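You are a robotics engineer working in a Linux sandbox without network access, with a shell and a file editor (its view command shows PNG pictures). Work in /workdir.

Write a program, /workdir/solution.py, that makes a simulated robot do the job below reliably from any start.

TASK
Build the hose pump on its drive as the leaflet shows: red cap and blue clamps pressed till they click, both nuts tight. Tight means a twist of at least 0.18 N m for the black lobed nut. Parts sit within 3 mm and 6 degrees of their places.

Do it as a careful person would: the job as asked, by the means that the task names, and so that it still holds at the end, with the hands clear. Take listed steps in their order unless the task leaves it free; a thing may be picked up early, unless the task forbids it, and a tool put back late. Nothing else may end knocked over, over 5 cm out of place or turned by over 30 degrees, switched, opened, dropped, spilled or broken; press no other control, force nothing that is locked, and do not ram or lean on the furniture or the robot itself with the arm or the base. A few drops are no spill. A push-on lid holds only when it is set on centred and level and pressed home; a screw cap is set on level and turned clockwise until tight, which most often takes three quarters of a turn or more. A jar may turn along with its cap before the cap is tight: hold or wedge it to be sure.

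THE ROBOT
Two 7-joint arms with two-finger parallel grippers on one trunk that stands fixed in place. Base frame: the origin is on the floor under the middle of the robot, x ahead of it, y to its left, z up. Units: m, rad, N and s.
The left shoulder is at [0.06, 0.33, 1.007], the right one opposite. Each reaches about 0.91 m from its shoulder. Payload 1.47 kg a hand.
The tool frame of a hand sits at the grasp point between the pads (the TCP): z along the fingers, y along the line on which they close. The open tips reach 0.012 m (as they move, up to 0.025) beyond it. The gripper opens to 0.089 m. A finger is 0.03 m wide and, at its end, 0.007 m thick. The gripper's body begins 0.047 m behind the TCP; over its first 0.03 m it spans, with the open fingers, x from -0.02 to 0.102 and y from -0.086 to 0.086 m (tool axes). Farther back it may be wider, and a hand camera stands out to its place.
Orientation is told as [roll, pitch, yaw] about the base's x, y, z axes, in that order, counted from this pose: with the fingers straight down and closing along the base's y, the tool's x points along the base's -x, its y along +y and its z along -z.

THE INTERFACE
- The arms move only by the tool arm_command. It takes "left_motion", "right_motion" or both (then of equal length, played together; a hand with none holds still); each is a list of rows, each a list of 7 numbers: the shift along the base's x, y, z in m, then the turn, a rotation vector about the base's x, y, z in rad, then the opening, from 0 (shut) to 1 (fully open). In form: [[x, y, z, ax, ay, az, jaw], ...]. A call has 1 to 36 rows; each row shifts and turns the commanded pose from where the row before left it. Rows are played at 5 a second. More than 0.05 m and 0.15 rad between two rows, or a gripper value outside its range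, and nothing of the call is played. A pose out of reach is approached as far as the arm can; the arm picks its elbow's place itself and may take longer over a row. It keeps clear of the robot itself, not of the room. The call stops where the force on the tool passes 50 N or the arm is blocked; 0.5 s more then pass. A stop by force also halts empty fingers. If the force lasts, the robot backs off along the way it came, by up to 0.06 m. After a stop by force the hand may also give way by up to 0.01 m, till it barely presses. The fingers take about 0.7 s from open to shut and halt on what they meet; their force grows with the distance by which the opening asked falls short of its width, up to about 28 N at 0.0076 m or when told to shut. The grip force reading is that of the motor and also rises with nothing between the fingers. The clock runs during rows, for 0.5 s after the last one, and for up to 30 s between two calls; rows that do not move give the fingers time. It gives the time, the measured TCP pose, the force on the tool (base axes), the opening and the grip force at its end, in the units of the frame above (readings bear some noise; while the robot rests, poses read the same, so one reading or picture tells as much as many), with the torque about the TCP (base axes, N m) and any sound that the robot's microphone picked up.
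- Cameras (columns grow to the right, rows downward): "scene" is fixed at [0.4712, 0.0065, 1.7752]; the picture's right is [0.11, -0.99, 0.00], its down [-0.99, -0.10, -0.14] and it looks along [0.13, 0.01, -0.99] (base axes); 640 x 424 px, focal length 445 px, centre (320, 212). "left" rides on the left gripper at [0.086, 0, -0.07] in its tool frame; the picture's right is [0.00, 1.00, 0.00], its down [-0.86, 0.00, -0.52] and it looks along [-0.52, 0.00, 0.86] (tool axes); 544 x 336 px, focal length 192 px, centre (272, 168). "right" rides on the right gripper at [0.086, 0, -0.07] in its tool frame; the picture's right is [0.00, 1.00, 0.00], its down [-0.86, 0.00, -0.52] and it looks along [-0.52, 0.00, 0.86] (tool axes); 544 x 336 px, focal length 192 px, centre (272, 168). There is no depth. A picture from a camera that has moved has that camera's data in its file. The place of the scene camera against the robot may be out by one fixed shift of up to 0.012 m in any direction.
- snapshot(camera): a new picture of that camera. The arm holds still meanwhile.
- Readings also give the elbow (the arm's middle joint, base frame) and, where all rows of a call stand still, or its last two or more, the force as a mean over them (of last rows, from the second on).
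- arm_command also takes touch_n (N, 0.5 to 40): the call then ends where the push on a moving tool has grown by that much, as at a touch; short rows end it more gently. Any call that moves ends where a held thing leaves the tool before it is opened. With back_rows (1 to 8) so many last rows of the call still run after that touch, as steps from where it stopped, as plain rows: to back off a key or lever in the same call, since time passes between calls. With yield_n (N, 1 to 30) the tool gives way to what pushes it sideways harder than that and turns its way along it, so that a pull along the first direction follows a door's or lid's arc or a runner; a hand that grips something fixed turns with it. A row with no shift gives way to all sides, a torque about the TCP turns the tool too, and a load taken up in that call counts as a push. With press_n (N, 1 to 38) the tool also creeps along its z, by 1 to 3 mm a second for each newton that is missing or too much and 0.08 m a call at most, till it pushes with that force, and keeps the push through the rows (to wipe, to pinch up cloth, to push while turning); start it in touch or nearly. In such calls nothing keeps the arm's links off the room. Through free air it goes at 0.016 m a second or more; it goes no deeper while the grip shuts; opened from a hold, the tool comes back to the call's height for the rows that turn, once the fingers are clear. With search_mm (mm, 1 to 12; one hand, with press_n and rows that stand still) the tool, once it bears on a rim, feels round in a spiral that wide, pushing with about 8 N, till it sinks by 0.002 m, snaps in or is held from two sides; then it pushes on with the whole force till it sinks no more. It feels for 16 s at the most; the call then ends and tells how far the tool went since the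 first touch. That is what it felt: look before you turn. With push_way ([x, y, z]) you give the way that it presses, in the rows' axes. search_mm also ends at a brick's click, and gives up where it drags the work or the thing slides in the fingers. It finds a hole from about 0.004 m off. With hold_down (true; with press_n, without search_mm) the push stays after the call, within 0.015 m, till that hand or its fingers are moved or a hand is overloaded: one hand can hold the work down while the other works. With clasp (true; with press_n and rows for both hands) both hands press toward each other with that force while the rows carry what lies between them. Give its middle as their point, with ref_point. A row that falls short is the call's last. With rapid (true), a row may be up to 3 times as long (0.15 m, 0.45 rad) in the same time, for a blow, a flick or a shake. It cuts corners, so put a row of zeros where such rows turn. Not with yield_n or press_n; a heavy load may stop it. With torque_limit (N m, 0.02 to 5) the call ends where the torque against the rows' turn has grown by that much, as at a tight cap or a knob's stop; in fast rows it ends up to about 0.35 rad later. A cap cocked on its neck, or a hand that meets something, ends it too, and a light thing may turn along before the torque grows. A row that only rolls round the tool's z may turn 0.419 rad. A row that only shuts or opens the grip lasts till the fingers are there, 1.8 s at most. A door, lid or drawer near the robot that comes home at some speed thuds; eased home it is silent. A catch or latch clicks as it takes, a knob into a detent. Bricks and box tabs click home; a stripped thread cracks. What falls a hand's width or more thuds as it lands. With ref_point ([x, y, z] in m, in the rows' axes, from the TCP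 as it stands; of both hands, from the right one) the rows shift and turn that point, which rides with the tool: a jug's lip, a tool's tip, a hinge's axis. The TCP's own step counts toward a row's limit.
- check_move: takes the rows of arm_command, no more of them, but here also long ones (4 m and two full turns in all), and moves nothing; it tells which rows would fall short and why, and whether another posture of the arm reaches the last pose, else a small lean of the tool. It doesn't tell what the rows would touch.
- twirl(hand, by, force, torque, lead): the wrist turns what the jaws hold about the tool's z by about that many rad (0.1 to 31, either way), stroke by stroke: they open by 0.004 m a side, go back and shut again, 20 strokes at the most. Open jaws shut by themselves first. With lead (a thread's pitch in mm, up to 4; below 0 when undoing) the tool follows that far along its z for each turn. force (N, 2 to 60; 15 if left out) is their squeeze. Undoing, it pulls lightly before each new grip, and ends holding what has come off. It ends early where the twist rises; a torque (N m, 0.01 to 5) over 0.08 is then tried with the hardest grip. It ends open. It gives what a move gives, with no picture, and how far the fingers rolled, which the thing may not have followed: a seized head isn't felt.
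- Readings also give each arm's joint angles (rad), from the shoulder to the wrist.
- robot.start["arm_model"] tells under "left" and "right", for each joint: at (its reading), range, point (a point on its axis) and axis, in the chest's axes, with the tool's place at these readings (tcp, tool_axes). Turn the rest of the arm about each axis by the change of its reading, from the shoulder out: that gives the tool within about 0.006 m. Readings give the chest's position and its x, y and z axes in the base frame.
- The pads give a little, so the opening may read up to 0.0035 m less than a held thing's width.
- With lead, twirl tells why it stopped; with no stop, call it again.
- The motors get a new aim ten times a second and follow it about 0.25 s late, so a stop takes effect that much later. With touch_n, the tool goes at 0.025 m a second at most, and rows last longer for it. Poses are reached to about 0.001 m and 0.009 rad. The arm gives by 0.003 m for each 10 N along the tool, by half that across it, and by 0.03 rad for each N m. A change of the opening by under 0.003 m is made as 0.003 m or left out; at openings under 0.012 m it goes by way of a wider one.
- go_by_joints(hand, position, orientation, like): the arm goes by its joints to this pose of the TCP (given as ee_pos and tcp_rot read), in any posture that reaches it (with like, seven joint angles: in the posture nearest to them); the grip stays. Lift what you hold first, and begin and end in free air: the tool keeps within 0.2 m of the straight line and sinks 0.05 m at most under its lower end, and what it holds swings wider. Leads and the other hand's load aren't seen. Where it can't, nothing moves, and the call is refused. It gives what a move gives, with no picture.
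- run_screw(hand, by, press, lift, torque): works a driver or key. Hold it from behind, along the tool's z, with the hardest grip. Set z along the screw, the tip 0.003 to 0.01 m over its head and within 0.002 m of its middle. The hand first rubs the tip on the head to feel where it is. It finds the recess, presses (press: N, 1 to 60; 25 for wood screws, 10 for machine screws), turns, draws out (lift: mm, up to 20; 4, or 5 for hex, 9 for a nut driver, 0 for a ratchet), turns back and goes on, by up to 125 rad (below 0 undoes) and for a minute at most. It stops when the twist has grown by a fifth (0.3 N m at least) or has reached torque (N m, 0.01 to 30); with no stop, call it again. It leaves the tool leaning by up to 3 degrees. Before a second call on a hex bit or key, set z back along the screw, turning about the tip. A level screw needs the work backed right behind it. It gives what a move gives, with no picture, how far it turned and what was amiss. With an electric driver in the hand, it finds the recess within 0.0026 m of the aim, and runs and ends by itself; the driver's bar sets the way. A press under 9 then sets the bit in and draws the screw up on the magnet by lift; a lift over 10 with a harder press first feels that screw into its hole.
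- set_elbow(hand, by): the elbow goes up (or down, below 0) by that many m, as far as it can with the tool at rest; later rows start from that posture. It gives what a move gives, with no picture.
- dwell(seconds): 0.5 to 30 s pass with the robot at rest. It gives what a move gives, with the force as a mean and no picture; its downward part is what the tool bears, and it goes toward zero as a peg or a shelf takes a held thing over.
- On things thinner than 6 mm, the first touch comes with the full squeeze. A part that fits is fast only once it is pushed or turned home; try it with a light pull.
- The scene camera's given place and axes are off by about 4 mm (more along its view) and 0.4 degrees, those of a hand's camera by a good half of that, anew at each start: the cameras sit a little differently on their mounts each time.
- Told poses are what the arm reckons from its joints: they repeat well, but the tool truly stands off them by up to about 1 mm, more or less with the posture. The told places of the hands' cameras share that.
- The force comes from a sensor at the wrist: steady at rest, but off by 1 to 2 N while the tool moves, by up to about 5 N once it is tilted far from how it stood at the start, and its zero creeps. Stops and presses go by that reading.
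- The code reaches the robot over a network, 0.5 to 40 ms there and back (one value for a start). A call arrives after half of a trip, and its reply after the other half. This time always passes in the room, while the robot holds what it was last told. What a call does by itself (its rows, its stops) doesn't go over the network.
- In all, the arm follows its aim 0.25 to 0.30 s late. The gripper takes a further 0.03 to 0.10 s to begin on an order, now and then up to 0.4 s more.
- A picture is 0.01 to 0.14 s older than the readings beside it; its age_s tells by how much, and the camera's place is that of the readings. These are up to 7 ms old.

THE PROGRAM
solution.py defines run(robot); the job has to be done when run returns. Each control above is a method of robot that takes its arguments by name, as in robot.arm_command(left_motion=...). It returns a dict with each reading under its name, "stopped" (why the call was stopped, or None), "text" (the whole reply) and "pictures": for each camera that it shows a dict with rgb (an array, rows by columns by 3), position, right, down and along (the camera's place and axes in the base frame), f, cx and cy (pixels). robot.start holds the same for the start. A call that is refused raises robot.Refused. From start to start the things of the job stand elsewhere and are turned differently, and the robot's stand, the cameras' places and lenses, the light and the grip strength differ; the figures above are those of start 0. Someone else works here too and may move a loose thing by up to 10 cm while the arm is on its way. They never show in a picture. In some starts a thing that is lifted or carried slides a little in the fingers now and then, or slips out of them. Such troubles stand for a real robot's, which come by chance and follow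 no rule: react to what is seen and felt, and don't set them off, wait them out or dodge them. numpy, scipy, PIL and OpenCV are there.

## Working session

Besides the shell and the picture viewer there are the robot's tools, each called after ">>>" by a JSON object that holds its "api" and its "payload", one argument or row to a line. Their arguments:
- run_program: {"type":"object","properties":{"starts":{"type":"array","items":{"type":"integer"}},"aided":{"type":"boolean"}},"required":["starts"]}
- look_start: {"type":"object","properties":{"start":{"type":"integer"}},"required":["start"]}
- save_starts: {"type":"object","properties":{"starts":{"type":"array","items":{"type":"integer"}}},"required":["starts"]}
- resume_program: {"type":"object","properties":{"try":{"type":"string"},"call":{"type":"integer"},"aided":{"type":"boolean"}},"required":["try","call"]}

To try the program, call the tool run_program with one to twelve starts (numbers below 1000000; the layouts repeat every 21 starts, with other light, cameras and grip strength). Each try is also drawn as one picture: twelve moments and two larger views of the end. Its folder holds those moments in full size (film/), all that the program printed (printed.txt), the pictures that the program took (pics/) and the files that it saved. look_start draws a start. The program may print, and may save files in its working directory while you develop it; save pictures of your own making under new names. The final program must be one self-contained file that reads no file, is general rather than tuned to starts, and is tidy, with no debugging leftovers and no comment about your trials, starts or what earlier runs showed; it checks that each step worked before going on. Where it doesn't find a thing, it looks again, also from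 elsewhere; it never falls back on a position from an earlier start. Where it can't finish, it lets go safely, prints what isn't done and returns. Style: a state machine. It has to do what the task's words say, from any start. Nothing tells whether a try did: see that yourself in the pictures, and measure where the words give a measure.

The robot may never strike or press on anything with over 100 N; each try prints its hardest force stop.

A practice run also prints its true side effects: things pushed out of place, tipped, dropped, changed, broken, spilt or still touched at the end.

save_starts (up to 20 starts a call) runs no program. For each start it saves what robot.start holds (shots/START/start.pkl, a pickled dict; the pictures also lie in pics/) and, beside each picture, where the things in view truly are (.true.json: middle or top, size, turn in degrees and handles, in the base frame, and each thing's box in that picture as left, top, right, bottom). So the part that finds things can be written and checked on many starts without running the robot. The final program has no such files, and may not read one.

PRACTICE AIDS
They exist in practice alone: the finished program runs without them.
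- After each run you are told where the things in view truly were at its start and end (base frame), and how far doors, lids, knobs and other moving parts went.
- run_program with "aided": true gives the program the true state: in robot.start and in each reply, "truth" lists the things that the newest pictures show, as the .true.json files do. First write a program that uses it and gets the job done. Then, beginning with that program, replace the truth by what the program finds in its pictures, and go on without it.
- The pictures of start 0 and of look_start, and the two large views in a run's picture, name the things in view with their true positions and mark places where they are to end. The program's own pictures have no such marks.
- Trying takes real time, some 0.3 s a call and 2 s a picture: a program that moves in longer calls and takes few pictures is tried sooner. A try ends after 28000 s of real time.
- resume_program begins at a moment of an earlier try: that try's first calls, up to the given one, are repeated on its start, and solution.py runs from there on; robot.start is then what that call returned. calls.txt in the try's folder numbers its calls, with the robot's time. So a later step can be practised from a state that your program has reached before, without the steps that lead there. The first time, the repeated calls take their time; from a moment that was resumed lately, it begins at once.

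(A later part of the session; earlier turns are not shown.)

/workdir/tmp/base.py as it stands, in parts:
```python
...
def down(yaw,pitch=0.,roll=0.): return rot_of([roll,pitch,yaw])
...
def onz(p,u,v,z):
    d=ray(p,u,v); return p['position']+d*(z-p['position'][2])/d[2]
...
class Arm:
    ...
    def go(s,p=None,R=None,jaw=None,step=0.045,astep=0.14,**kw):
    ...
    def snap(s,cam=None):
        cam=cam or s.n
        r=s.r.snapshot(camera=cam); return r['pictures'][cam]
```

>>> {"api": "run_program", "payload": {
  "starts": [0],
  "aided": true
}}

```text
start 0: the program ran to its end; ended at 8 s after 11 calls; force stops 0; side effects: none; picture: runs/003_start0/film.png
truly, at the start (base frame, m): pump drive middle [0.697, 0.117, 0.796], turned -92.0 degrees; cream pump track middle [0.718, 0.319, 0.758], turned 80.0 degrees; black pump rotor middle [0.557, 0.184, 0.756], turned -24.0 degrees; orange roller middle [0.712, -0.026, 0.75], turned -21.0 degrees; orange roller middle [0.575, -0.103, 0.75], turned 171.0 degrees; orange roller middle [0.553, -0.339, 0.75], turned 89.0 degrees; orange roller middle [0.539, -0.017, 0.75], turned 14.0 degrees; silver rotor plate middle [0.566, 0.321, 0.749], turned -64.0 degrees; clear pump cover middle [0.822, -0.11, 0.754], turned 78.0 degrees; blue tube clamp middle [0.696, -0.239, 0.746], turned 123.0 degrees; black lobed nut middle [0.546, -0.198, 0.748], turned -66.0 degrees; blue tube clamp middle [0.564, 0.041, 0.746], turned 18.0 degrees; black lobed nut middle [0.569, 0.102, 0.748], turned 102.0 degrees; red rotor cap middle [0.621, -0.004, 0.747], turned -52.0 degrees
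truly, at the end (base frame, m): pump drive middle [0.697, 0.117, 0.796], turned -92.0 degrees; cream pump track middle [0.718, 0.319, 0.758], turned 80.0 degrees; black pump rotor middle [0.557, 0.184, 0.756], turned -24.0 degrees; orange roller middle [0.712, -0.026, 0.75], turned -21.0 degrees; orange roller middle [0.575, -0.103, 0.75], turned 171.0 degrees; orange roller middle [0.553, -0.339, 0.75], turned 89.0 degrees; orange roller middle [0.539, -0.017, 0.75], turned 14.0 degrees; silver rotor plate middle [0.566, 0.321, 0.749], turned -64.0 degrees; clear pump cover middle [0.822, -0.11, 0.754], turned 78.0 degrees; blue tube clamp middle [0.696, -0.239, 0.746], turned 123.0 degrees; black lobed nut middle [0.546, -0.198, 0.748], turned -66.0 degrees; blue tube clamp middle [0.564, 0.041, 0.746], turned 18.0 degrees; black lobed nut middle [0.569, 0.102, 0.748], turned 102.0 degrees; red rotor cap middle [0.621, -0.004, 0.747], turned -52.0 degrees; pump leaflet middle [1.001, 0.025, 0.873], turned -90.0 degrees
.1, 0.0]
left_ft_torque: [0.01, 0.02, 0.01]
left_width: 0.0889
left_gripper_force: 0.1
left_joint angles: [0.384, 1.045, -0.213, 0.407, 0.115, 1.456, -2.841]
left_elbow: [0.323, 0.2359, 1.1089]
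left hand out of reach, approached as far as the arm can: row 1 (row 1: the arm is stretched; short by 0.041 m and 0.0 rad)
right_ee_pos: [0.3656, -0.1403, 1.1093]
right_tcp_rot: [0.0, 0.0, -0.002]
right_contact_force: [0.2, 0.0, -0.2]
right_ft_torque: [0.0, 0.02, -0.01]
right_width: 0.0889
right_gripper_force: 0.1
right_joint angles: [1.002, -0.419, -0.342, 2.014, -0.136, 1.525, -2.445]
right_elbow: [0.0351, -0.402, 1.295]
left joints allow a turn about the tool's z of: [0.175, -5.934]
chest position: [0.0001, -0.0, 1.0071]
chest axes: [[1.0, 0.0, 0.0], [0.0, 1.0, 0.0], [0.0, 0.0, 1.0]]
0.19741463661193848
time: 6.2
left_ee_pos: [0.7255, 0.1011, 0.9279]
left_tcp_rot: [-0.004, -0.252, 0.0]
left_contact_force: [0.2, -0.2, -0.6]
left_ft_torque: [0.02, 0.0, 0.02]
left_width: 0.0889
left_gripper_force: 0.1
left_joint angles: [0.443, 0.682, -0.133, 1.267, 0.0, 0.96, -2.791]
left_elbow: [0.266, 0.24, 1.2018]
right_ee_pos: [0.3658, -0.1403, 1.1093]
right_tcp_rot: [0.0, 0.0, -0.002]
right_contact_force: [0.2, 0.2, -0.1]
right_ft_torque: [-0.02, 0.03, 0.0]
right_width: 0.0889
right_gripper_force: 0.1
right_joint angles: [1.002, -0.419, -0.342, 2.014, -0.136, 1.525, -2.445]
right_elbow: [0.0351, -0.402, 1.295]
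left joints allow a turn about the tool's z of: [0.349, -6.283]
chest position: [0.0002, -0.0, 1.0071]
chest axes: [[1.0, 0.0, -0.0001], [0.0, 1.0, 0.0], [0.0001, 0.0, 1.0]]
0.2574474811553955
time: 7.8
left_ee_pos: [0.7258, 0.2825, 0.9285]
left_tcp_rot: [-0.004, -0.252, 0.002]
left_contact_force: [0.0, 0.4, 0.0]
left_ft_torque: [-0.02, 0.0, 0.0]
left_width: 0.0889
left_gripper_force: 0.0
left_joint angles: [0.098, 0.524, -0.026, 1.515, -0.005, 0.852, -3.061]
left_elbow: [0.251, 0.3131, 1.2339]
right_ee_pos: [0.3656, -0.14, 1.1093]
right_tcp_rot: [0.0, 0.0, -0.002]
right_contact_force: [0.0, 0.2, 0.1]
right_ft_torque: [-0.02, 0.0, -0.01]
right_width: 0.0889
right_gripper_force: 0.1
right_joint angles: [1.002, -0.419, -0.342, 2.014, -0.136, 1.525, -2.445]
right_elbow: [0.0351, -0.402, 1.295]
left joints allow a turn about the tool's z of: [0.0, -6.283]
chest position: [0.0001, 0.0002, 1.0071]
chest axes: [[1.0, 0.0002, 0.0], [-0.0002, 1.0, -0.0001], [0.0, 0.0001, 1.0]]
0.21981048583984375
/workdir/runs/003_start0 ['.link', 'e1.pkl', 'solution.py', 'printed.txt', 'pics']
```

```bash
cd /workdir/runs/003_start0; ls -la . pics; head -60 printed.txt; cat calls.txt
```

```text
.:
total 3748
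drwxr-xr-x 4 agent agent    4096 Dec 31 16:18 .
drwxr-xr-x 4 agent agent    4096 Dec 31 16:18 ..
-rw-r--r-- 1 agent agent     207 Jan  1  1970 calls.txt
-rw-r--r-- 1 agent agent 2743724 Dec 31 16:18 e1.pkl
drwxr-xr-x 2 agent agent    4096 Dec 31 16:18 film
-rw-r--r-- 1 agent agent 1060145 Jan  1  1970 film.png
drwxr-xr-x 2 agent agent    4096 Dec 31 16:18 pics
-rw-r--r-- 1 agent agent    5693 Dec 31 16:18 printed.txt
-rw-r--r-- 1 agent agent    2526 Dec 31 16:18 solution.py

pics:
total 2452
drwxr-xr-x 2 agent agent   4096 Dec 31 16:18 .
drwxr-xr-x 4 agent agent   4096 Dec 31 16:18 ..
-rw-r--r-- 1 agent agent    195 Jan  1  1970 000_left.json
-rw-r--r-- 1 agent agent 285243 Jan  1  1970 000_left.png
-rw-r--r-- 1 agent agent    194 Jan  1  1970 000_right.json
-rw-r--r-- 1 agent agent 265744 Jan  1  1970 000_right.png
-rw-r--r-- 1 agent agent    198 Jan  1  1970 000_scene.json
-rw-r--r-- 1 agent agent 424902 Jan  1  1970 000_scene.png
-rw-r--r-- 1 agent agent    195 Jan  1  1970 003_left.json
-rw-r--r-- 1 agent agent 297671 Jan  1  1970 003_left.png
-rw-r--r-- 1 agent agent    190 Jan  1  1970 005_left.json
-rw-r--r-- 1 agent agent 298814 Jan  1  1970 005_left.png
-rw-r--r-- 1 agent agent    195 Jan  1  1970 007_left.json
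-rw-r--r-- 1 agent agent 297751 Jan  1  1970 007_left.png
-rw-r--r-- 1 agent agent    194 Jan  1  1970 010_left.json
-rw-r--r-- 1 agent agent 291882 Jan  1  1970 010_left.png
-rw-r--r-- 1 agent agent    194 Jan  1  1970 012_left.json
-rw-r--r-- 1 agent agent 295027 Jan  1  1970 012_left.png
time: 1.6
left_ee_pos: [0.6005, 0.0997, 1.0507]
left_tcp_rot: [0.0, 0.002, -0.002]
left_contact_force: [-0.1, -0.1, 0.3]
left_ft_torque: [0.0, -0.01, 0.01]
left_width: 0.0889
left_gripper_force: 0.1
left_joint angles: [0.602, 0.415, -0.274, 1.269, 0.11, 1.475, -2.803]
left_elbow: [0.2041, 0.249, 1.255]
right_ee_pos: [0.3654, -0.1403, 1.1094]
right_tcp_rot: [0.0, 0.0, -0.002]
right_contact_force: [0.0, -0.1, -0.1]
right_ft_torque: [0.01, 0.0, 0.0]
right_width: 0.0889
right_gripper_force: 0.0
right_joint angles: [1.002, -0.421, -0.34, 2.014, -0.136, 1.525, -2.445]
right_elbow: [0.0351, -0.402, 1.295]
left joints allow a turn about the tool's z of: [0.349, -6.283]
chest position: [-0.0, -0.0, 1.0071]
chest axes: [[1.0, 0.0, 0.0001], [0.0, 1.0, 0.0], [-0.0001, 0.0, 1.0]] dict_keys(['stopped', 'text', 'time', 'left_ee_pos', 'left_tcp_rot', 'left_contact_force', 'left_ft_torque', 'left_width', 'left_gripper_force', 'left_joint angles', 'left_elbow', 'right_ee_pos', 'right_tcp_rot', 'right_contact_force', 'right_ft_torque', 'right_width', 'right_gripper_force', 'right_joint angles', 'right_elbow', "left joints allow a turn about the tool's z of", 'chest position', 'chest axes', 'truth', 'pictures']) []
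0.6624362468719482
time: 3.3
left_ee_pos: [0.764, 0.1003, 1.0079]
left_tcp_rot: [-0.002, -0.246, 0.002]
left_contact_force: [0.2, -0.2, 0.0]
left_ft_torque: [0.03, 0.02, 0.02]
left_width: 0.0889
left_gripper_force: 0.1
left_joint angles: [0.389, 1.035, -0.218, 0.422, 0.117, 1.456, -2.84]
left_elbow: [0.3219, 0.2349, 1.112]
left hand out of reach, approached as far as the arm can: row 5 (row 5: the arm is stretched; short by 0.037 m and 0.052 rad)
right_ee_pos: [0.3656, -0.1403, 1.1093]
right_tcp_rot: [0.0, 0.0, -0.002]
right_contact_force: [0.1, -0.1, 0.2]
right_ft_torque: [0.0, 0.02, -0.01]
right_width: 0.0889
right_gripper_force: 0.1
right_joint angles: [1.002, -0.419, -0.342, 2.014, -0.136, 1.525, -2.445]
right_elbow: [0.0351, -0.402, 1.295]
left joints allow a turn about the tool's z of: [0.175, -5.934]
chest position: [0.0001, -0.0, 1.0071]
chest axes: [[1.0, 0.0, 0.0], [0.0, 1.0, 0.0], [0.0, 0.0, 1.0]]
0.297335147857666
time: 4.1
left_ee_pos: [0.767, 0.1056, 1.0086]
left_tcp_rot: [-0.004, -0.252, 0.002]
left_contact_force: [0.0, -0.1, -0.1]
left_ft_torque: [0.01, -0.02, 0.01]
left_width: 0.0889
left_gripper_force: 0.1
left_joint angles: [0.377, 1.044, -0.213, 0.407, 0.117, 1.459, -2.848]
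left_elbow: [0.323, 0.237, 1.1101]
left hand out of reach, approached as far as the arm can: row 1 (row 1: the arm is stretched; short by 0.034 m and 0.017 rad)
right_ee_pos: [0.3656, -0.1403, 1.1093]
right_tcp_rot: [0.0, 0.0, -0.002]
right_contact_force: [0.3, -0.1, 0.0]
right_ft_torque: [0.01, 0.04, -0.01]
right_width: 0.0889
right_gripper_force: 0.1
right_joint angles: [1.002, -0.419, -0.342, 2.014, -0.136, 1.525, -2.445]
1 1.6 s arm_command
2 3.3 s arm_command
3 3.3 s snapshot
4 4.1 s arm_command
5 4.1 s snapshot
6 4.8 s arm_command
7 4.8 s snapshot
8 6.2 s arm_command
9 6.2 s snapshot
10 7.8 s arm_command
11 7.8 s snapshot
```

```bash
cd /workdir; cat > tmp/show.py <<'E'
import sys, numpy as np, cv2
from PIL import Image
# usage: show.py out scale cols [crop=l,t,r,b] [flip] files...
out=sys.argv[1]; sc=float(sys.argv[2]); cols=int(sys.argv[3]); a=sys.argv[4:]
crop=None; flip=False
if a[0].startswith('crop='): crop=[int(x) for x in a[0][5:].split(',')]; a=a[1:]
if a[0]=='flip': flip=True; a=a[1:]
ims=[]
for f in a:
    im=np.array(Image.open(f).convert('RGB'))
    if crop: im=im[crop[1]:crop[3],crop[0]:crop[2]]
    if flip: im=im[::-1,::-1]
    im=cv2.resize(np.ascontiguousarray(im),None,fx=sc,fy=sc,interpolation=cv2.INTER_CUBIC if sc>=1 else cv2.INTER_AREA)
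    cv2.putText(im,f.split('/')[-1][:-4],(4,14),0,0.5,(255,255,0),1)
    ims.append(im)
H=max(i.shape[0] for i in ims); W=max(i.shape[1] for i in ims)
ims=[np.pad(i,((0,H-i.shape[0]),(0,W-i.shape[1]),(0,0))) for i in ims]
while len(ims)%cols: ims.append(np.zeros_like(ims[0]))
Image.fromarray(np.vstack([np.hstack(ims[i:i+cols]) for i in range(0,len(ims),cols)])).save(out)
E
python3 tmp/show.py tmp/v.png 1.5 2 flip runs/003_start0/pics/007_left.png runs/003_start0/pics/010_left.png
```

```text
(no output)
```

View /workdir/tmp/v.png

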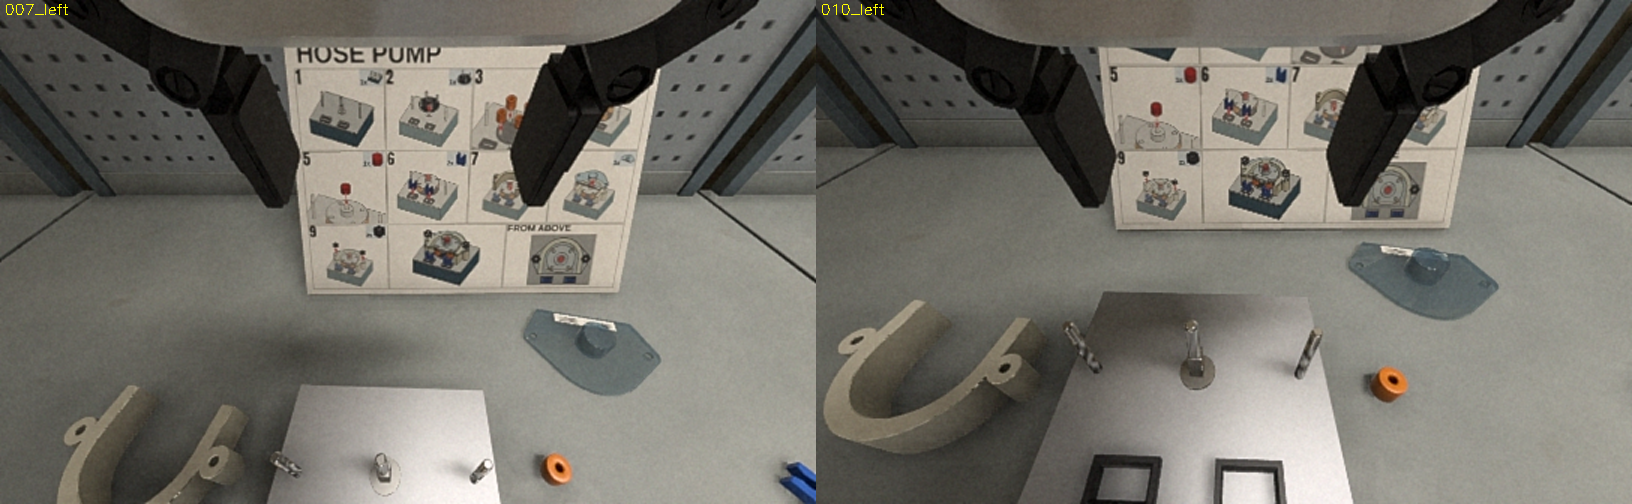

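```bash
cd /workdir; python3 - <<'E'
import pickle, json, numpy as np
for s in range(20):
    d=pickle.load(open(f'shots/{s}/start.pkl','rb'))
    t=json.load(open(f'shots/{s}/pics/000_scene.true.json'))['things']
    c=np.array(d['chest position'])
    sl=c+np.array(d['arm_model']['left']['point'][0]); sr=c+np.array(d['arm_model']['right']['point'][0])
    p=d['pictures']['scene']
    dist=lambda x:(np.hypot(*(np.array(x['centre'])-sl)[:2]),np.hypot(*(np.array(x['centre'])-sr)[:2]))
    print(s,c,sl,'cam',p['position'],p['f'],d['pictures']['left']['f'],d['pictures']['right']['f'])
    print('    ',' '.join(f"{x['name'].split()[-1]}:{dist(x)[0]:.2f}/{dist(x)[1]:.2f}" for x in t))
E
```

```text
0 [ 1.0000e-04 -0.0000e+00  1.0071e+00] [0.0601 0.33   1.0071] cam [0.4712 0.0065 1.7752] 445.2 192.5 192.5
     drive:0.67/0.78 track:0.66/0.92 rotor:0.52/0.71 roller:0.74/0.72 roller:0.67/0.56 roller:0.83/0.49 roller:0.59/0.57 plate:0.51/0.82 cover:0.88/0.79 clamp:0.85/0.64 nut:0.72/0.50 clamp:0.58/0.63 nut:0.56/0.67 cap:0.65/0.65
1 [ 1.0000e-04 -1.0000e-04  1.0071e+00] [0.0601 0.3299 1.0071] cam [0.5193 0.1233 1.8194] 522.3 192.5 192.5
     drive:0.65/0.72 track:0.72/0.95 rotor:0.61/0.85 roller:0.72/0.67 roller:0.83/0.52 roller:0.89/0.73 roller:0.76/0.82 plate:0.71/1.05 cover:0.89/0.82 clamp:0.94/0.68 nut:0.77/0.52 clamp:0.84/0.68 nut:0.78/0.63 cap:0.89/0.68
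2 [ 1.000e-04 -0.000e+00  1.007e+00] [0.0601 0.33   1.007 ] cam [0.3348 0.8641 1.5533] 523.2 192.5 192.5
     drive:0.67/0.78 track:0.64/0.94 rotor:0.53/0.96 roller:0.63/0.57 roller:0.50/0.68 roller:0.54/0.64 roller:0.66/0.63 plate:0.48/0.85 cover:0.93/0.83 clamp:0.48/0.56 nut:0.76/0.55 clamp:0.64/0.48 nut:0.70/0.43 cap:0.59/0.66
3 [ 0.000e+00 -1.000e-04  1.007e+00] [0.06   0.3299 1.007 ] cam [0.3637 0.2832 1.8846] 469.1 192.5 192.5
     drive:0.54/0.78 track:0.68/1.07 rotor:0.78/0.88 roller:0.75/0.48 roller:0.67/0.93 roller:0.73/0.74 roller:0.71/0.94 plate:0.51/0.94 cover:0.88/0.74 clamp:0.73/0.62 nut:0.58/0.58 clamp:0.63/0.67 nut:0.75/0.57 cap:0.70/0.78
4 [-0.      0.      1.0069] [0.06   0.33   1.0069] cam [0.4686 0.1289 1.8212] 550.5 192.5 192.5
     drive:0.68/0.81 track:0.62/0.93 rotor:0.54/0.63 roller:0.78/0.98 roller:0.90/0.61 roller:0.48/0.71 roller:0.62/0.62 plate:0.52/0.94 cover:0.82/0.75 clamp:0.68/0.53 nut:0.93/0.86 clamp:0.75/0.53 nut:0.70/0.60 cap:0.71/0.74
5 [-1.000e-04 -0.000e+00  1.007e+00] [0.0599 0.33   1.007 ] cam [ 0.3838 -0.0659  1.8087] 545.4 192.5 192.5
     drive:0.67/0.72 track:0.70/1.01 rotor:0.52/0.74 roller:0.59/0.81 roller:0.97/0.74 roller:0.70/0.60 roller:0.78/0.61 plate:0.51/0.62 cover:0.88/0.78 clamp:0.71/0.46 nut:0.93/0.64 clamp:0.83/0.51 nut:0.61/0.60 cap:0.75/0.67
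6 [-1.0000e-04  1.0000e-04  1.0071e+00] [0.0599 0.3301 1.0071] cam [ 0.5683 -0.1329  1.7213] 492.5 192.5 192.5
     drive:0.71/0.90 track:0.82/1.13 rotor:0.63/0.95 roller:0.57/0.68 roller:0.63/0.59 roller:0.52/0.74 roller:0.72/0.77 plate:0.53/0.91 cover:0.75/0.66 clamp:0.52/0.78 nut:0.70/0.54 clamp:0.79/0.80 nut:0.59/0.78 cap:0.69/0.79
7 [-1.000e-04  0.000e+00  1.007e+00] [0.0599 0.33   1.007 ] cam [0.4603 0.0338 1.8569] 568.1 192.5 192.5
     drive:0.68/0.82 track:0.72/1.03 rotor:0.53/0.67 roller:0.86/0.58 roller:0.83/0.81 roller:0.63/0.64 roller:0.68/0.63 plate:0.56/0.88 cover:0.83/0.67 clamp:0.77/0.51 nut:0.89/0.55 clamp:0.76/0.74 nut:1.02/0.76 cap:0.57/0.59
8 [-1.0000e-04  2.0000e-04  1.0069e+00] [0.0599 0.3302 1.0069] cam [0.3752 0.318  1.8089] 564.0 192.5 192.5
     drive:0.64/0.84 track:0.66/1.05 rotor:0.44/0.87 roller:0.60/0.50 roller:0.71/0.55 roller:0.50/0.75 roller:0.51/0.87 plate:0.54/1.01 cover:0.70/0.68 clamp:0.52/0.55 nut:0.58/0.56 clamp:0.77/0.84 nut:0.55/0.68 cap:0.48/0.77
9 [ 1.0000e-04 -1.0000e-04  1.0069e+00] [0.0601 0.3299 1.0069] cam [0.337  0.3035 1.8957] 531.7 192.5 192.5
     drive:0.65/0.75 track:0.71/0.97 rotor:0.54/0.79 roller:0.55/0.62 roller:0.71/0.63 roller:0.70/0.53 roller:0.79/0.94 plate:0.60/1.00 cover:0.93/0.68 clamp:0.74/0.51 nut:0.66/0.54 clamp:0.68/0.69 nut:0.75/0.60 cap:0.79/0.73
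10 [-1.0000e-04 -0.0000e+00  1.0071e+00] [0.0599 0.33   1.0071] cam [0.3975 0.3169 1.8588] 479.1 192.5 192.5
     drive:0.63/0.80 track:0.64/0.95 rotor:0.51/0.88 roller:0.56/0.55 roller:0.40/0.77 roller:0.38/0.71 roller:0.80/0.59 plate:0.62/1.10 cover:0.73/0.69 clamp:0.49/0.74 nut:0.58/0.49 clamp:0.47/0.58 nut:0.50/0.66 cap:0.63/0.55
11 [-2.000e-04 -0.000e+00  1.007e+00] [0.0598 0.33   1.007 ] cam [0.4226 0.0411 1.8162] 557.6 192.5 192.5
     drive:0.68/0.85 track:0.73/1.06 rotor:0.53/0.99 roller:0.39/0.72 roller:0.69/0.52 roller:0.47/0.71 roller:0.63/0.70 plate:0.46/0.81 cover:0.68/0.66 clamp:0.53/0.66 nut:0.76/0.64 clamp:0.72/0.50 nut:0.80/0.57 cap:0.83/0.67
12 [-0.0000e+00 -1.0000e-04  1.0071e+00] [0.06   0.3299 1.0071] cam [0.1398 1.1642 1.5597] 582.5 192.5 192.5
     drive:0.70/0.81 track:0.61/0.99 rotor:0.44/0.84 roller:0.56/0.81 roller:0.49/0.77 roller:0.62/0.86 roller:0.44/0.75 plate:0.47/0.95 cover:0.87/0.77 clamp:0.51/0.68 nut:0.45/0.62 clamp:0.58/0.68 nut:0.81/0.54 cap:0.55/0.51
13 [ 0.0000e+00 -1.0000e-04  1.0071e+00] [0.06   0.3299 1.0071] cam [0.3257 0.1777 1.7757] 582.5 192.5 192.5
     drive:0.82/0.87 track:0.71/0.97 rotor:0.54/0.82 roller:0.70/0.85 roller:0.65/0.76 roller:0.79/0.60 roller:0.95/0.68 plate:0.62/1.01 cover:0.91/0.80 clamp:0.71/0.68 nut:0.90/0.61 clamp:0.57/0.72 nut:0.90/0.67 cap:0.72/0.64
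14 [-0.000e+00 -2.000e-04  1.007e+00] [0.06   0.3298 1.007 ] cam [0.3489 0.1258 2.0861] 582.5 192.5 192.5
     drive:0.62/0.89 track:0.83/1.09 rotor:0.70/1.05 roller:0.71/0.63 roller:0.65/0.75 roller:0.50/0.80 roller:0.80/0.71 plate:0.61/1.00 cover:0.84/0.83 clamp:0.67/0.72 nut:0.70/0.69 clamp:0.73/0.60 nut:0.52/0.71 cap:0.57/0.74
15 [-1.0000e-04 -3.0000e-04  1.0069e+00] [0.0599 0.3297 1.0069] cam [0.5054 0.1464 1.7806] 424.0 192.5 192.5
     drive:0.65/0.84 track:0.73/1.06 rotor:0.50/0.83 roller:0.76/0.93 roller:0.77/0.59 roller:0.64/0.53 roller:0.52/0.74 plate:0.60/1.02 cover:0.79/0.78 clamp:0.57/0.63 nut:0.60/0.55 clamp:0.66/0.59 nut:0.68/0.77 cap:0.49/0.69
16 [ 0.000e+00 -1.000e-04  1.007e+00] [0.06   0.3299 1.007 ] cam [0.3035 0.1964 1.9251] 582.0 192.5 192.5
     drive:0.72/0.75 track:0.65/0.84 rotor:0.42/0.73 roller:0.54/0.73 roller:0.55/0.69 roller:0.58/0.59 roller:0.86/0.53 plate:0.48/0.89 cover:0.86/0.76 clamp:0.81/0.58 nut:0.50/0.59 clamp:0.91/0.61 nut:0.88/0.67 cap:0.77/0.43
17 [-1.000e-04 -0.000e+00  1.007e+00] [0.0599 0.33   1.007 ] cam [0.3019 0.8389 1.4815] 494.8 192.5 192.5
     drive:0.64/0.82 track:0.73/1.04 rotor:0.44/0.71 roller:0.66/0.67 roller:0.53/0.70 roller:0.57/0.46 roller:0.70/0.44 plate:0.54/0.95 cover:0.88/0.73 clamp:0.73/0.64 nut:0.48/0.57 clamp:0.61/0.68 nut:0.73/0.54 cap:0.79/0.85
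18 [ 1.000e-04 -1.000e-04  1.007e+00] [0.0601 0.3299 1.007 ] cam [ 0.3217 -0.1019  1.7604] 414.9 192.5 192.5
     drive:0.65/0.74 track:0.68/0.98 rotor:0.51/0.76 roller:0.85/0.65 roller:0.67/0.63 roller:0.69/0.56 roller:0.74/0.53 plate:0.52/0.89 cover:0.85/0.78 clamp:0.56/0.58 nut:0.63/0.52 clamp:0.75/0.60 nut:0.90/0.61 cap:0.80/0.86
19 [-1.000e-04 -0.000e+00  1.007e+00] [0.0599 0.33   1.007 ] cam [0.4633 0.2069 1.7758] 515.5 192.5 192.5
     drive:0.68/0.84 track:0.69/0.98 rotor:0.47/0.66 roller:0.52/0.79 roller:0.82/0.61 roller:0.58/0.51 roller:0.48/0.56 plate:0.55/0.93 cover:0.76/0.70 clamp:0.55/0.59 nut:0.74/0.54 clamp:0.61/0.58 nut:0.65/0.72 cap:0.80/0.81
```

```bash
cd /workdir; cat > tmp/kin.py <<'E'
import numpy as np, pickle
from scipy.spatial.transform import Rotation as Rot
class Kin:
    def __init__(s,start,name):
        m=start['arm_model'][name]
        s.q0=np.array(m['at']); s.pt=np.array(m['point']); s.ax=np.array(m['axis']); s.ax/=np.linalg.norm(s.ax,axis=1)[:,None]
        s.tcp=np.array(m['tcp']); s.Rt=np.array(m['tool_axes']).T; s.rng=np.array(m['range'])
        s.c=np.array(start['chest position'])
    def fk(s,q):
        R=np.eye(3); t=np.zeros(3); P=[];A=[]
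        for i in range(7):
            P.append(R@s.pt[i]+t); A.append(R@s.ax[i])
            Ri=Rot.from_rotvec(s.ax[i]*(q[i]-s.q0[i])).as_matrix()
            t=t+R@(s.pt[i]-Ri@s.pt[i]); R=R@Ri
        return R@s.tcp+t+s.c, R@s.Rt, np.array(P)+s.c, np.array(A)
E
python3 - <<'E'
import sys; sys.path.insert(0,'/workdir/tmp')
from kin import *
from base import *
d=pickle.load(open('/workdir/shots/0/start.pkl','rb'))
for n in ['left','right']:
    K=Kin(d,n)
    p,R,P,A=K.fk(np.zeros(7))
    np.set_printoptions(precision=4,suppress=True)
    print(n,p);print(R);print(P);print(A)
K=Kin(d,'left')
print(K.fk([0.384, 1.045, -0.213, 0.407, 0.115, 1.456, -2.841])[0], K.fk([0.098, 0.524, -0.026, 1.515, -0.005, 0.852, -3.061])[0])
# reach
L=np.hypot(.293,.0525)+np.hypot(.3425,.0775)
print(L)
for z in [0.75,0.80,0.85,0.9,0.95,1.0]:
    out=[]
    for t in [0,10,15,20,25,30,40,45,60]:
        a=np.radians(t)
        # wrist = tcp - 0.247*tool_z - 0.076*perp
        wz=z+0.247*np.cos(a)-0.076*np.sin(a)-1.007
        out.append(np.sqrt(L*L-wz*wz)+0.247*np.sin(a)+0.076*np.cos(a))
    print(z,np.round(out,3))
E
```

```text
left [-0.0409  0.33    1.8893]
[[-1.     -0.     -0.    ]
 [ 0.     -1.      0.0001]
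 [-0.      0.0001  1.    ]]
[[ 0.0601  0.33    1.0071]
 [ 0.0601  0.33    1.0071]
 [ 0.0601  0.33    1.3001]
 [ 0.1126  0.33    1.3   ]
 [ 0.0351  0.33    1.6425]
 [ 0.0351  0.33    1.6425]
 [-0.0409  0.33    1.7395]]
[[ 0.      0.     -1.    ]
 [ 0.      1.      0.    ]
 [ 0.0001 -0.     -1.    ]
 [ 0.0001  1.     -0.    ]
 [-0.     -0.     -1.    ]
 [-0.      1.     -0.0001]
 [ 0.     -0.0001 -1.    ]]
right [-0.0409 -0.3302  1.8894]
[[-1.      0.      0.0002]
 [-0.     -1.     -0.0001]
 [ 0.0002 -0.0001  1.    ]]
[[ 0.0601 -0.33    1.0071]
 [ 0.0601 -0.33    1.0071]
 [ 0.0602 -0.33    1.3001]
 [ 0.1126 -0.33    1.3001]
 [ 0.0352 -0.33    1.6426]
 [ 0.0352 -0.33    1.6426]
 [-0.0409 -0.3301  1.7396]]
[[ 0.      0.      1.    ]
 [ 0.0001  1.      0.    ]
 [ 0.     -0.      1.    ]
 [-0.      1.      0.0001]
 [ 0.0001 -0.0001  1.    ]
 [-0.0001  1.      0.0001]
 [ 0.0002 -0.0001  1.    ]]
[0.766  0.1014 1.0076] [0.7258 0.2813 0.929 ]
0.6488251360404467
0.75 [0.725 0.766 0.785 0.803 0.819 0.833 0.855 0.863 0.869]
0.8 [0.724 0.766 0.786 0.805 0.822 0.837 0.862 0.871 0.883]
0.85 [0.719 0.762 0.783 0.803 0.821 0.838 0.866 0.876 0.893]
0.9 [0.71  0.755 0.776 0.797 0.817 0.834 0.865 0.877 0.899]
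0.95 [0.696 0.743 0.766 0.787 0.808 0.827 0.86  0.874 0.901]
1.0 [0.679 0.727 0.751 0.773 0.795 0.816 0.852 0.867 0.899]
```

```bash
cd /workdir; python3 - <<'E'
import sys; sys.path.insert(0,'/workdir/tmp')
from base import *
for s,a,b in [(16,(80,171),(272,123)),(10,(130,262),(243,128)),(8,(80,179),(280,112)),(13,(113,171),(316,116)),(14,(224,101),(390,111)),(3,(138,200),(228,72)),(6,(441,91),(510,267)),(11,(372,76),(533,207))]:
    d=pickle.load(open(f'/workdir/shots/{s}/start.pkl','rb'))
    p=d['pictures']['scene']
    print(s,onz(p,*a,.74),onz(p,*b,.74))
E
```

```text
16 [0.92617344 0.45371475 0.74      ] [0.83300679 0.03653936 0.74      ]
10 [0.80277384 0.55881567 0.74      ] [0.90077314 0.14853953 0.74      ]
8 [0.88192057 0.57288405 0.74      ] [0.80960838 0.16250749 0.74      ]
13 [0.97959952 0.39839891 0.74      ] [ 0.97479089 -0.029403    0.74      ]
14 [0.97797371 0.45239695 0.74      ] [1.00441124 0.03282454 0.74      ]
3 [0.92314692 0.30033085 0.74      ] [ 0.96738788 -0.11524168  0.74      ]
6 [0.99906939 0.35828761 0.74      ] [ 0.98983558 -0.05911878  0.74      ]
11 [0.86834747 0.31350053 0.74      ] [ 0.88064428 -0.10486086  0.74      ]
```

```bash
cd /workdir; cat > tmp/e2.py <<'E'
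def run(robot):
    L=Arm(robot,'left')
    print(robot.start['truth'])
    a=np.array([0.882,0.573,0.74]); b=np.array([0.810,0.163,0.74])
    e=(b-a)/np.linalg.norm(b-a); h=np.array([-e[1],e[0],0]); up=np.array([0,0,1.])
    print(h)
    r=L.go([0.6,0.33,1.05])
    r=L.go(R=down(math.pi/2)); r=L.go(R=down(math.pi-0.17))
    R=np.stack([up,np.cross(h,up),h],1)
    R=Rot.from_rotvec(-e*0.12).as_matrix()@R
    print(R)
    r=L.go([0.72,0.33,1.0],R)
    print(r['text'])
    saved=[L.snap()]
    for z in (0.925,0.87,0.83):
        for k in ((0.06,0.16,0.26,0.36) if z!=0.87 else (0.36,0.26,0.16,0.06)):
            p=a+e*k+h*((z-0.74)*0.68-0.06); p[2]=z
            if z<0.85: 
                p[2]=0.87; p-=h*0.02
                r=L.go(p,Rot.from_rotvec(-e*0.2).as_matrix()@R)
            else:
                r=L.go(p)
            print(p,r['left_ee_pos'],r['stopped'],[l for l in r['text'].split('\n') if 'reach' in l])
            saved.append(L.snap())
    print(L.r.snapshot(camera='left')['truth'])
E
cat tmp/base.py tmp/e2.py > solution.py
```

```text
(no output)
```

>>> {"api": "run_program", "payload": {
  "starts": [8],
  "aided": true
}}

```text
start 8: the program ran to its end; ended at 27 s after 30 calls; force stops 0; side effects: none; picture: runs/004_start8/film.png
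truly, at the start (base frame, m): pump drive middle [0.689, 0.232, 0.796], turned -173.0 degrees; cream pump track middle [0.693, 0.512, 0.758], turned -13.0 degrees; black pump rotor middle [0.485, 0.434, 0.756], turned 110.0 degrees; orange roller middle [0.496, -0.077, 0.75], turned -107.0 degrees; orange roller middle [0.584, -0.156, 0.75], turned -1.0 degrees; orange roller middle [0.555, 0.234, 0.75], turned 22.0 degrees; orange roller middle [0.569, 0.371, 0.75], turned 111.0 degrees; silver rotor plate middle [0.551, 0.554, 0.749], turned 87.0 degrees; clear pump cover middle [0.661, -0.021, 0.754], turned -138.0 degrees; blue tube clamp middle [0.48, 0.028, 0.746], turned 163.0 degrees; black lobed nut middle [0.529, -0.018, 0.748], turned -177.0 degrees; blue tube clamp middle [0.791, 0.077, 0.746], turned -12.0 degrees; black lobed nut middle [0.569, 0.119, 0.748], turned 19.0 degrees; red rotor cap middle [0.54, 0.277, 0.747], turned -34.0 degrees
truly, at the end (base frame, m): pump drive middle [0.681, 0.221, 0.796], turned -164.0 degrees; cream pump track middle [0.708, 0.545, 0.758], turned -32.0 degrees; black pump rotor middle [0.485, 0.434, 0.756], turned 110.0 degrees; orange roller middle [0.496, -0.077, 0.75], turned -107.0 degrees; orange roller middle [0.584, -0.156, 0.75], turned -1.0 degrees; orange roller middle [0.555, 0.234, 0.75], turned 22.0 degrees; orange roller middle [0.569, 0.371, 0.75], turned 111.0 degrees; silver rotor plate middle [0.551, 0.554, 0.749], turned 87.0 degrees; clear pump cover middle [0.661, -0.021, 0.754], turned -138.0 degrees; blue tube clamp middle [0.48, 0.028, 0.746], turned 163.0 degrees; black lobed nut middle [0.529, -0.018, 0.748], turned -177.0 degrees; blue tube clamp middle [0.791, 0.077, 0.746], turned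 -12.0 degrees; black lobed nut middle [0.569, 0.119, 0.748], turned 19.0 degrees; red rotor cap middle [0.54, 0.277, 0.747], turned -34.0 degrees; pump leaflet middle [0.945, 0.348, 0.873], turned -100.0 degrees
e); the commanded pose is now the measured one []
[0.85310557 0.51715601 0.87      ] [0.8534, 0.517, 0.869] None []
[0.83580926 0.41866317 0.87      ] [0.836, 0.4202, 0.8691] None []
[0.81851296 0.32017034 0.87      ] [0.8182, 0.3205, 0.8696] None []
[0.80121666 0.22167751 0.87      ] [0.8014, 0.2225, 0.8708] None []
[{'name': 'pump drive', 'centre': [0.681, 0.221, 0.796], 'size': [0.16, 0.132, 0.113], 'yaw': -164.0, 'tilt': 0, 'foot_top_z': [0.74, 0.853]}, {'name': 'cream pump track', 'centre': [0.708, 0.545, 0.758], 'size': [0.148, 0.095, 0.036], 'yaw': -32.0, 'tilt': 0, 'foot_top_z': [0.74, 0.776]}, {'name': 'black pump rotor', 'centre': [0.485, 0.434, 0.756], 'size': [0.072, 0.072, 0.033], 'yaw': 110.0, 'tilt': 0, 'foot_top_z': [0.74, 0.773]}, {'name': 'orange roller', 'centre': [0.496, -0.077, 0.75], 'size': [0.02, 0.019, 0.02], 'yaw': -107.0, 'tilt': 0, 'foot_top_z': [0.74, 0.76]}, {'name': 'orange roller', 'centre': [0.584, -0.156, 0.75], 'size': [0.02, 0.019, 0.02], 'yaw': -1.0, 'tilt': 0, 'foot_top_z': [0.74, 0.76]}, {'name': 'orange roller', 'centre': [0.555, 0.234, 0.75], 'size': [0.02, 0.019, 0.02], 'yaw': 22.0, 'tilt': 0, 'foot_top_z': [0.74, 0.76]}, {'name': 'orange roller', 'centre': [0.569, 0.371, 0.75], 'size': [0.02, 0.019, 0.02], 'yaw': 111.0, 'tilt': 0, 'foot_top_z': [0.74, 0.76]}, {'name': 'silver rotor plate', 'centre': [0.551, 0.554, 0.749], 'size': [0.072, 0.072, 0.017], 'yaw': 87.0, 'tilt': 0, 'foot_top_z': [0.74, 0.757]}, {'name': 'clear pump cover', 'centre': [0.661, -0.021, 0.754], 'size': [0.148, 0.095, 0.029], 'yaw': -138.0, 'tilt':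 0, 'foot_top_z': [0.74, 0.769]}, {'name': 'blue tube clamp', 'centre': [0.48, 0.028, 0.746], 'size': [0.024, 0.012, 0.033], 'yaw': 163.0, 'tilt': 90, 'foot_top_z': [0.74, 0.752]}, {'name': 'black lobed nut', 'centre': [0.529, -0.018, 0.748], 'size': [0.026, 0.026, 0.017], 'yaw': -177.0, 'tilt': 0, 'foot_top_z': [0.74, 0.757]}, {'name': 'blue tube clamp', 'centre': [0.791, 0.077, 0.746], 'size': [0.024, 0.012, 0.033], 'yaw': -12.0, 'tilt': 90, 'foot_top_z': [0.74, 0.752]}, {'name': 'black lobed nut', 'centre': [0.569, 0.119, 0.748], 'size': [0.026, 0.026, 0.017], 'yaw': 19.0, 'tilt': 0, 'foot_top_z': [0.74, 0.757]}, {'name': 'red rotor cap', 'centre': [0.54, 0.277, 0.747], 'size': [0.017, 0.017, 0.014], 'yaw': -34.0, 'tilt': 0, 'foot_top_z': [0.74, 0.754]}, {'name': 'pump leaflet', 'centre': [0.945, 0.348, 0.873], 'size': [0.42, 0.193, 0.265], 'yaw': -100.0, 'tilt': 0, 'foot_top_z': [0.74, 1.005]}]
```

```bash
cd /workdir/runs/004_start8; ls pics | grep png; cut -c1-300 printed.txt | tail -22; cd /workdir; python3 tmp/show.py tmp/v.png 2 2 crop=100,0,444,240 runs/004_start8/pics/{007,009,011,013}_left.png
```

```text
000_left.png
000_right.png
000_scene.png
006_left.png
009_left.png
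011_left.png
013_left.png
015_left.png
017_left.png
020_left.png
022_left.png
024_left.png
026_left.png
029_left.png
031_left.png
033_left.png
034_left.png
right_joint angles: [0.443, -0.072, 0.093, 1.929, 0.007, 1.283, -2.606]
right_elbow: [0.086, -0.3121, 1.303]
left joints allow a turn about the tool's z of: [3.142, -5.411]
chest position: [-0.0001, 0.0003, 1.0069]
chest axes: [[1.0, -0.0001, 0.0], [0.0001, 1.0, -0.0001], [0.0, 0.0001, 1.0]]
[0.9364305  0.50252333 0.925     ] [0.9355, 0.5027, 0.9253] None []
[0.9191342 0.4040305 0.925    ] [0.9179, 0.4041, 0.9257] None []
[0.9018379  0.30553767 0.925     ] [0.9006, 0.3057, 0.9254] None []
STOP stopped in row 3 (left hand): the arm was blocked; the commanded pose is now the measured one
[0.8845416  0.20704484 0.925     ] [0.8869, 0.2213, 0.9328] stopped in row 3 (left hand): the arm was blocked; the commanded pose is now the measured one []
STOP stopped in row 2 (left hand): the arm was blocked (forearm on something outside); the commanded pose is now the measured one
[0.84770528 0.21351366 0.87      ] [0.8826, 0.2278, 0.9304] stopped in row 2 (left hand): the arm was blocked (forearm on something outside); the commanded pose is now the measured one []
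STOP stopped in row 3 (left hand): the arm was blocked (forearm on something outside); the commanded pose is now the measured one
[0.86500158 0.31200649 0.87      ] [0.8762, 0.2576, 0.9141] stopped in row 3 (left hand): the arm was blocked (forearm on something outside); the commanded pose is now the measured one []
[0.88229788 0.41049932 0.87      ] [0.8828, 0.411, 0.8693] None []
STOP stopped in row 3 (left hand): the arm was blocked (forearm on something outside); the commanded pose is now the measured one
[0.89959418 0.50899215 0.87      ] [0.9006, 0.501, 0.8726] stopped in row 3 (left hand): the arm was blocked (forearm on something outside); the commanded pose is now the measured one []
[0.85310557 0.51715601 0.87      ] [0.8534, 0.517, 0.869] None []
[0.83580926 0.41866317 0.87      ] [0.836, 0.4202, 0.8691] None []
[0.81851296 0.32017034 0.87      ] [0.8182, 0.3205, 0.8696] None []
[0.80121666 0.22167751 0.87      ] [0.8014, 0.2225, 0.8708] None []
[{'name': 'pump drive', 'centre': [0.681, 0.221, 0.796], 'size': [0.16, 0.132, 0.113], 'yaw': -164.0, 'tilt': 0, 'foot_top_z': [0.74, 0.853]}, {'name': 'cream pump track', 'centre': [0.708, 0.545, 0.758], 'size': [0.148, 0.095, 0.036], 'yaw': -32.0, 'tilt': 0, 'foot_top_z': [0.74, 0.776]}, {'name': Traceback (most recent call last):
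  File "/workdir/tmp/show.py", line 10, in <module>
    im=np.array(Image.open(f).convert('RGB'))
                ~~~~~~~~~~^^^
    fp = builtins.open(filename, "rb")
FileNotFoundError: [Errno 2] No such file or directory: 'runs/004_start8/pics/007_left.png'
```

View /workdir/tmp/v.png

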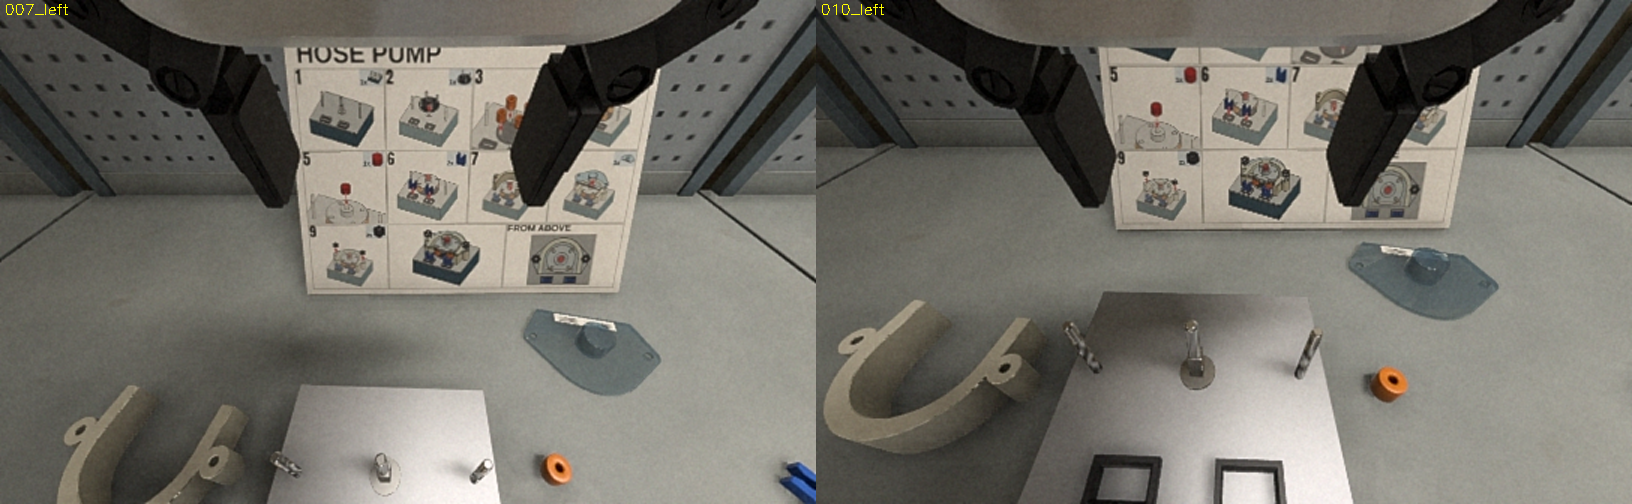

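```bash
cd /workdir; python3 tmp/show.py tmp/v.png 2.2 2 crop=100,0,444,240 runs/004_start8/pics/{009,011,013,015}_left.png;  python3 tmp/show.py tmp/v2.png 2.2 2 crop=100,0,444,240 runs/004_start8/pics/{026,029,031,033}_left.png
```

```text
(no output)
```

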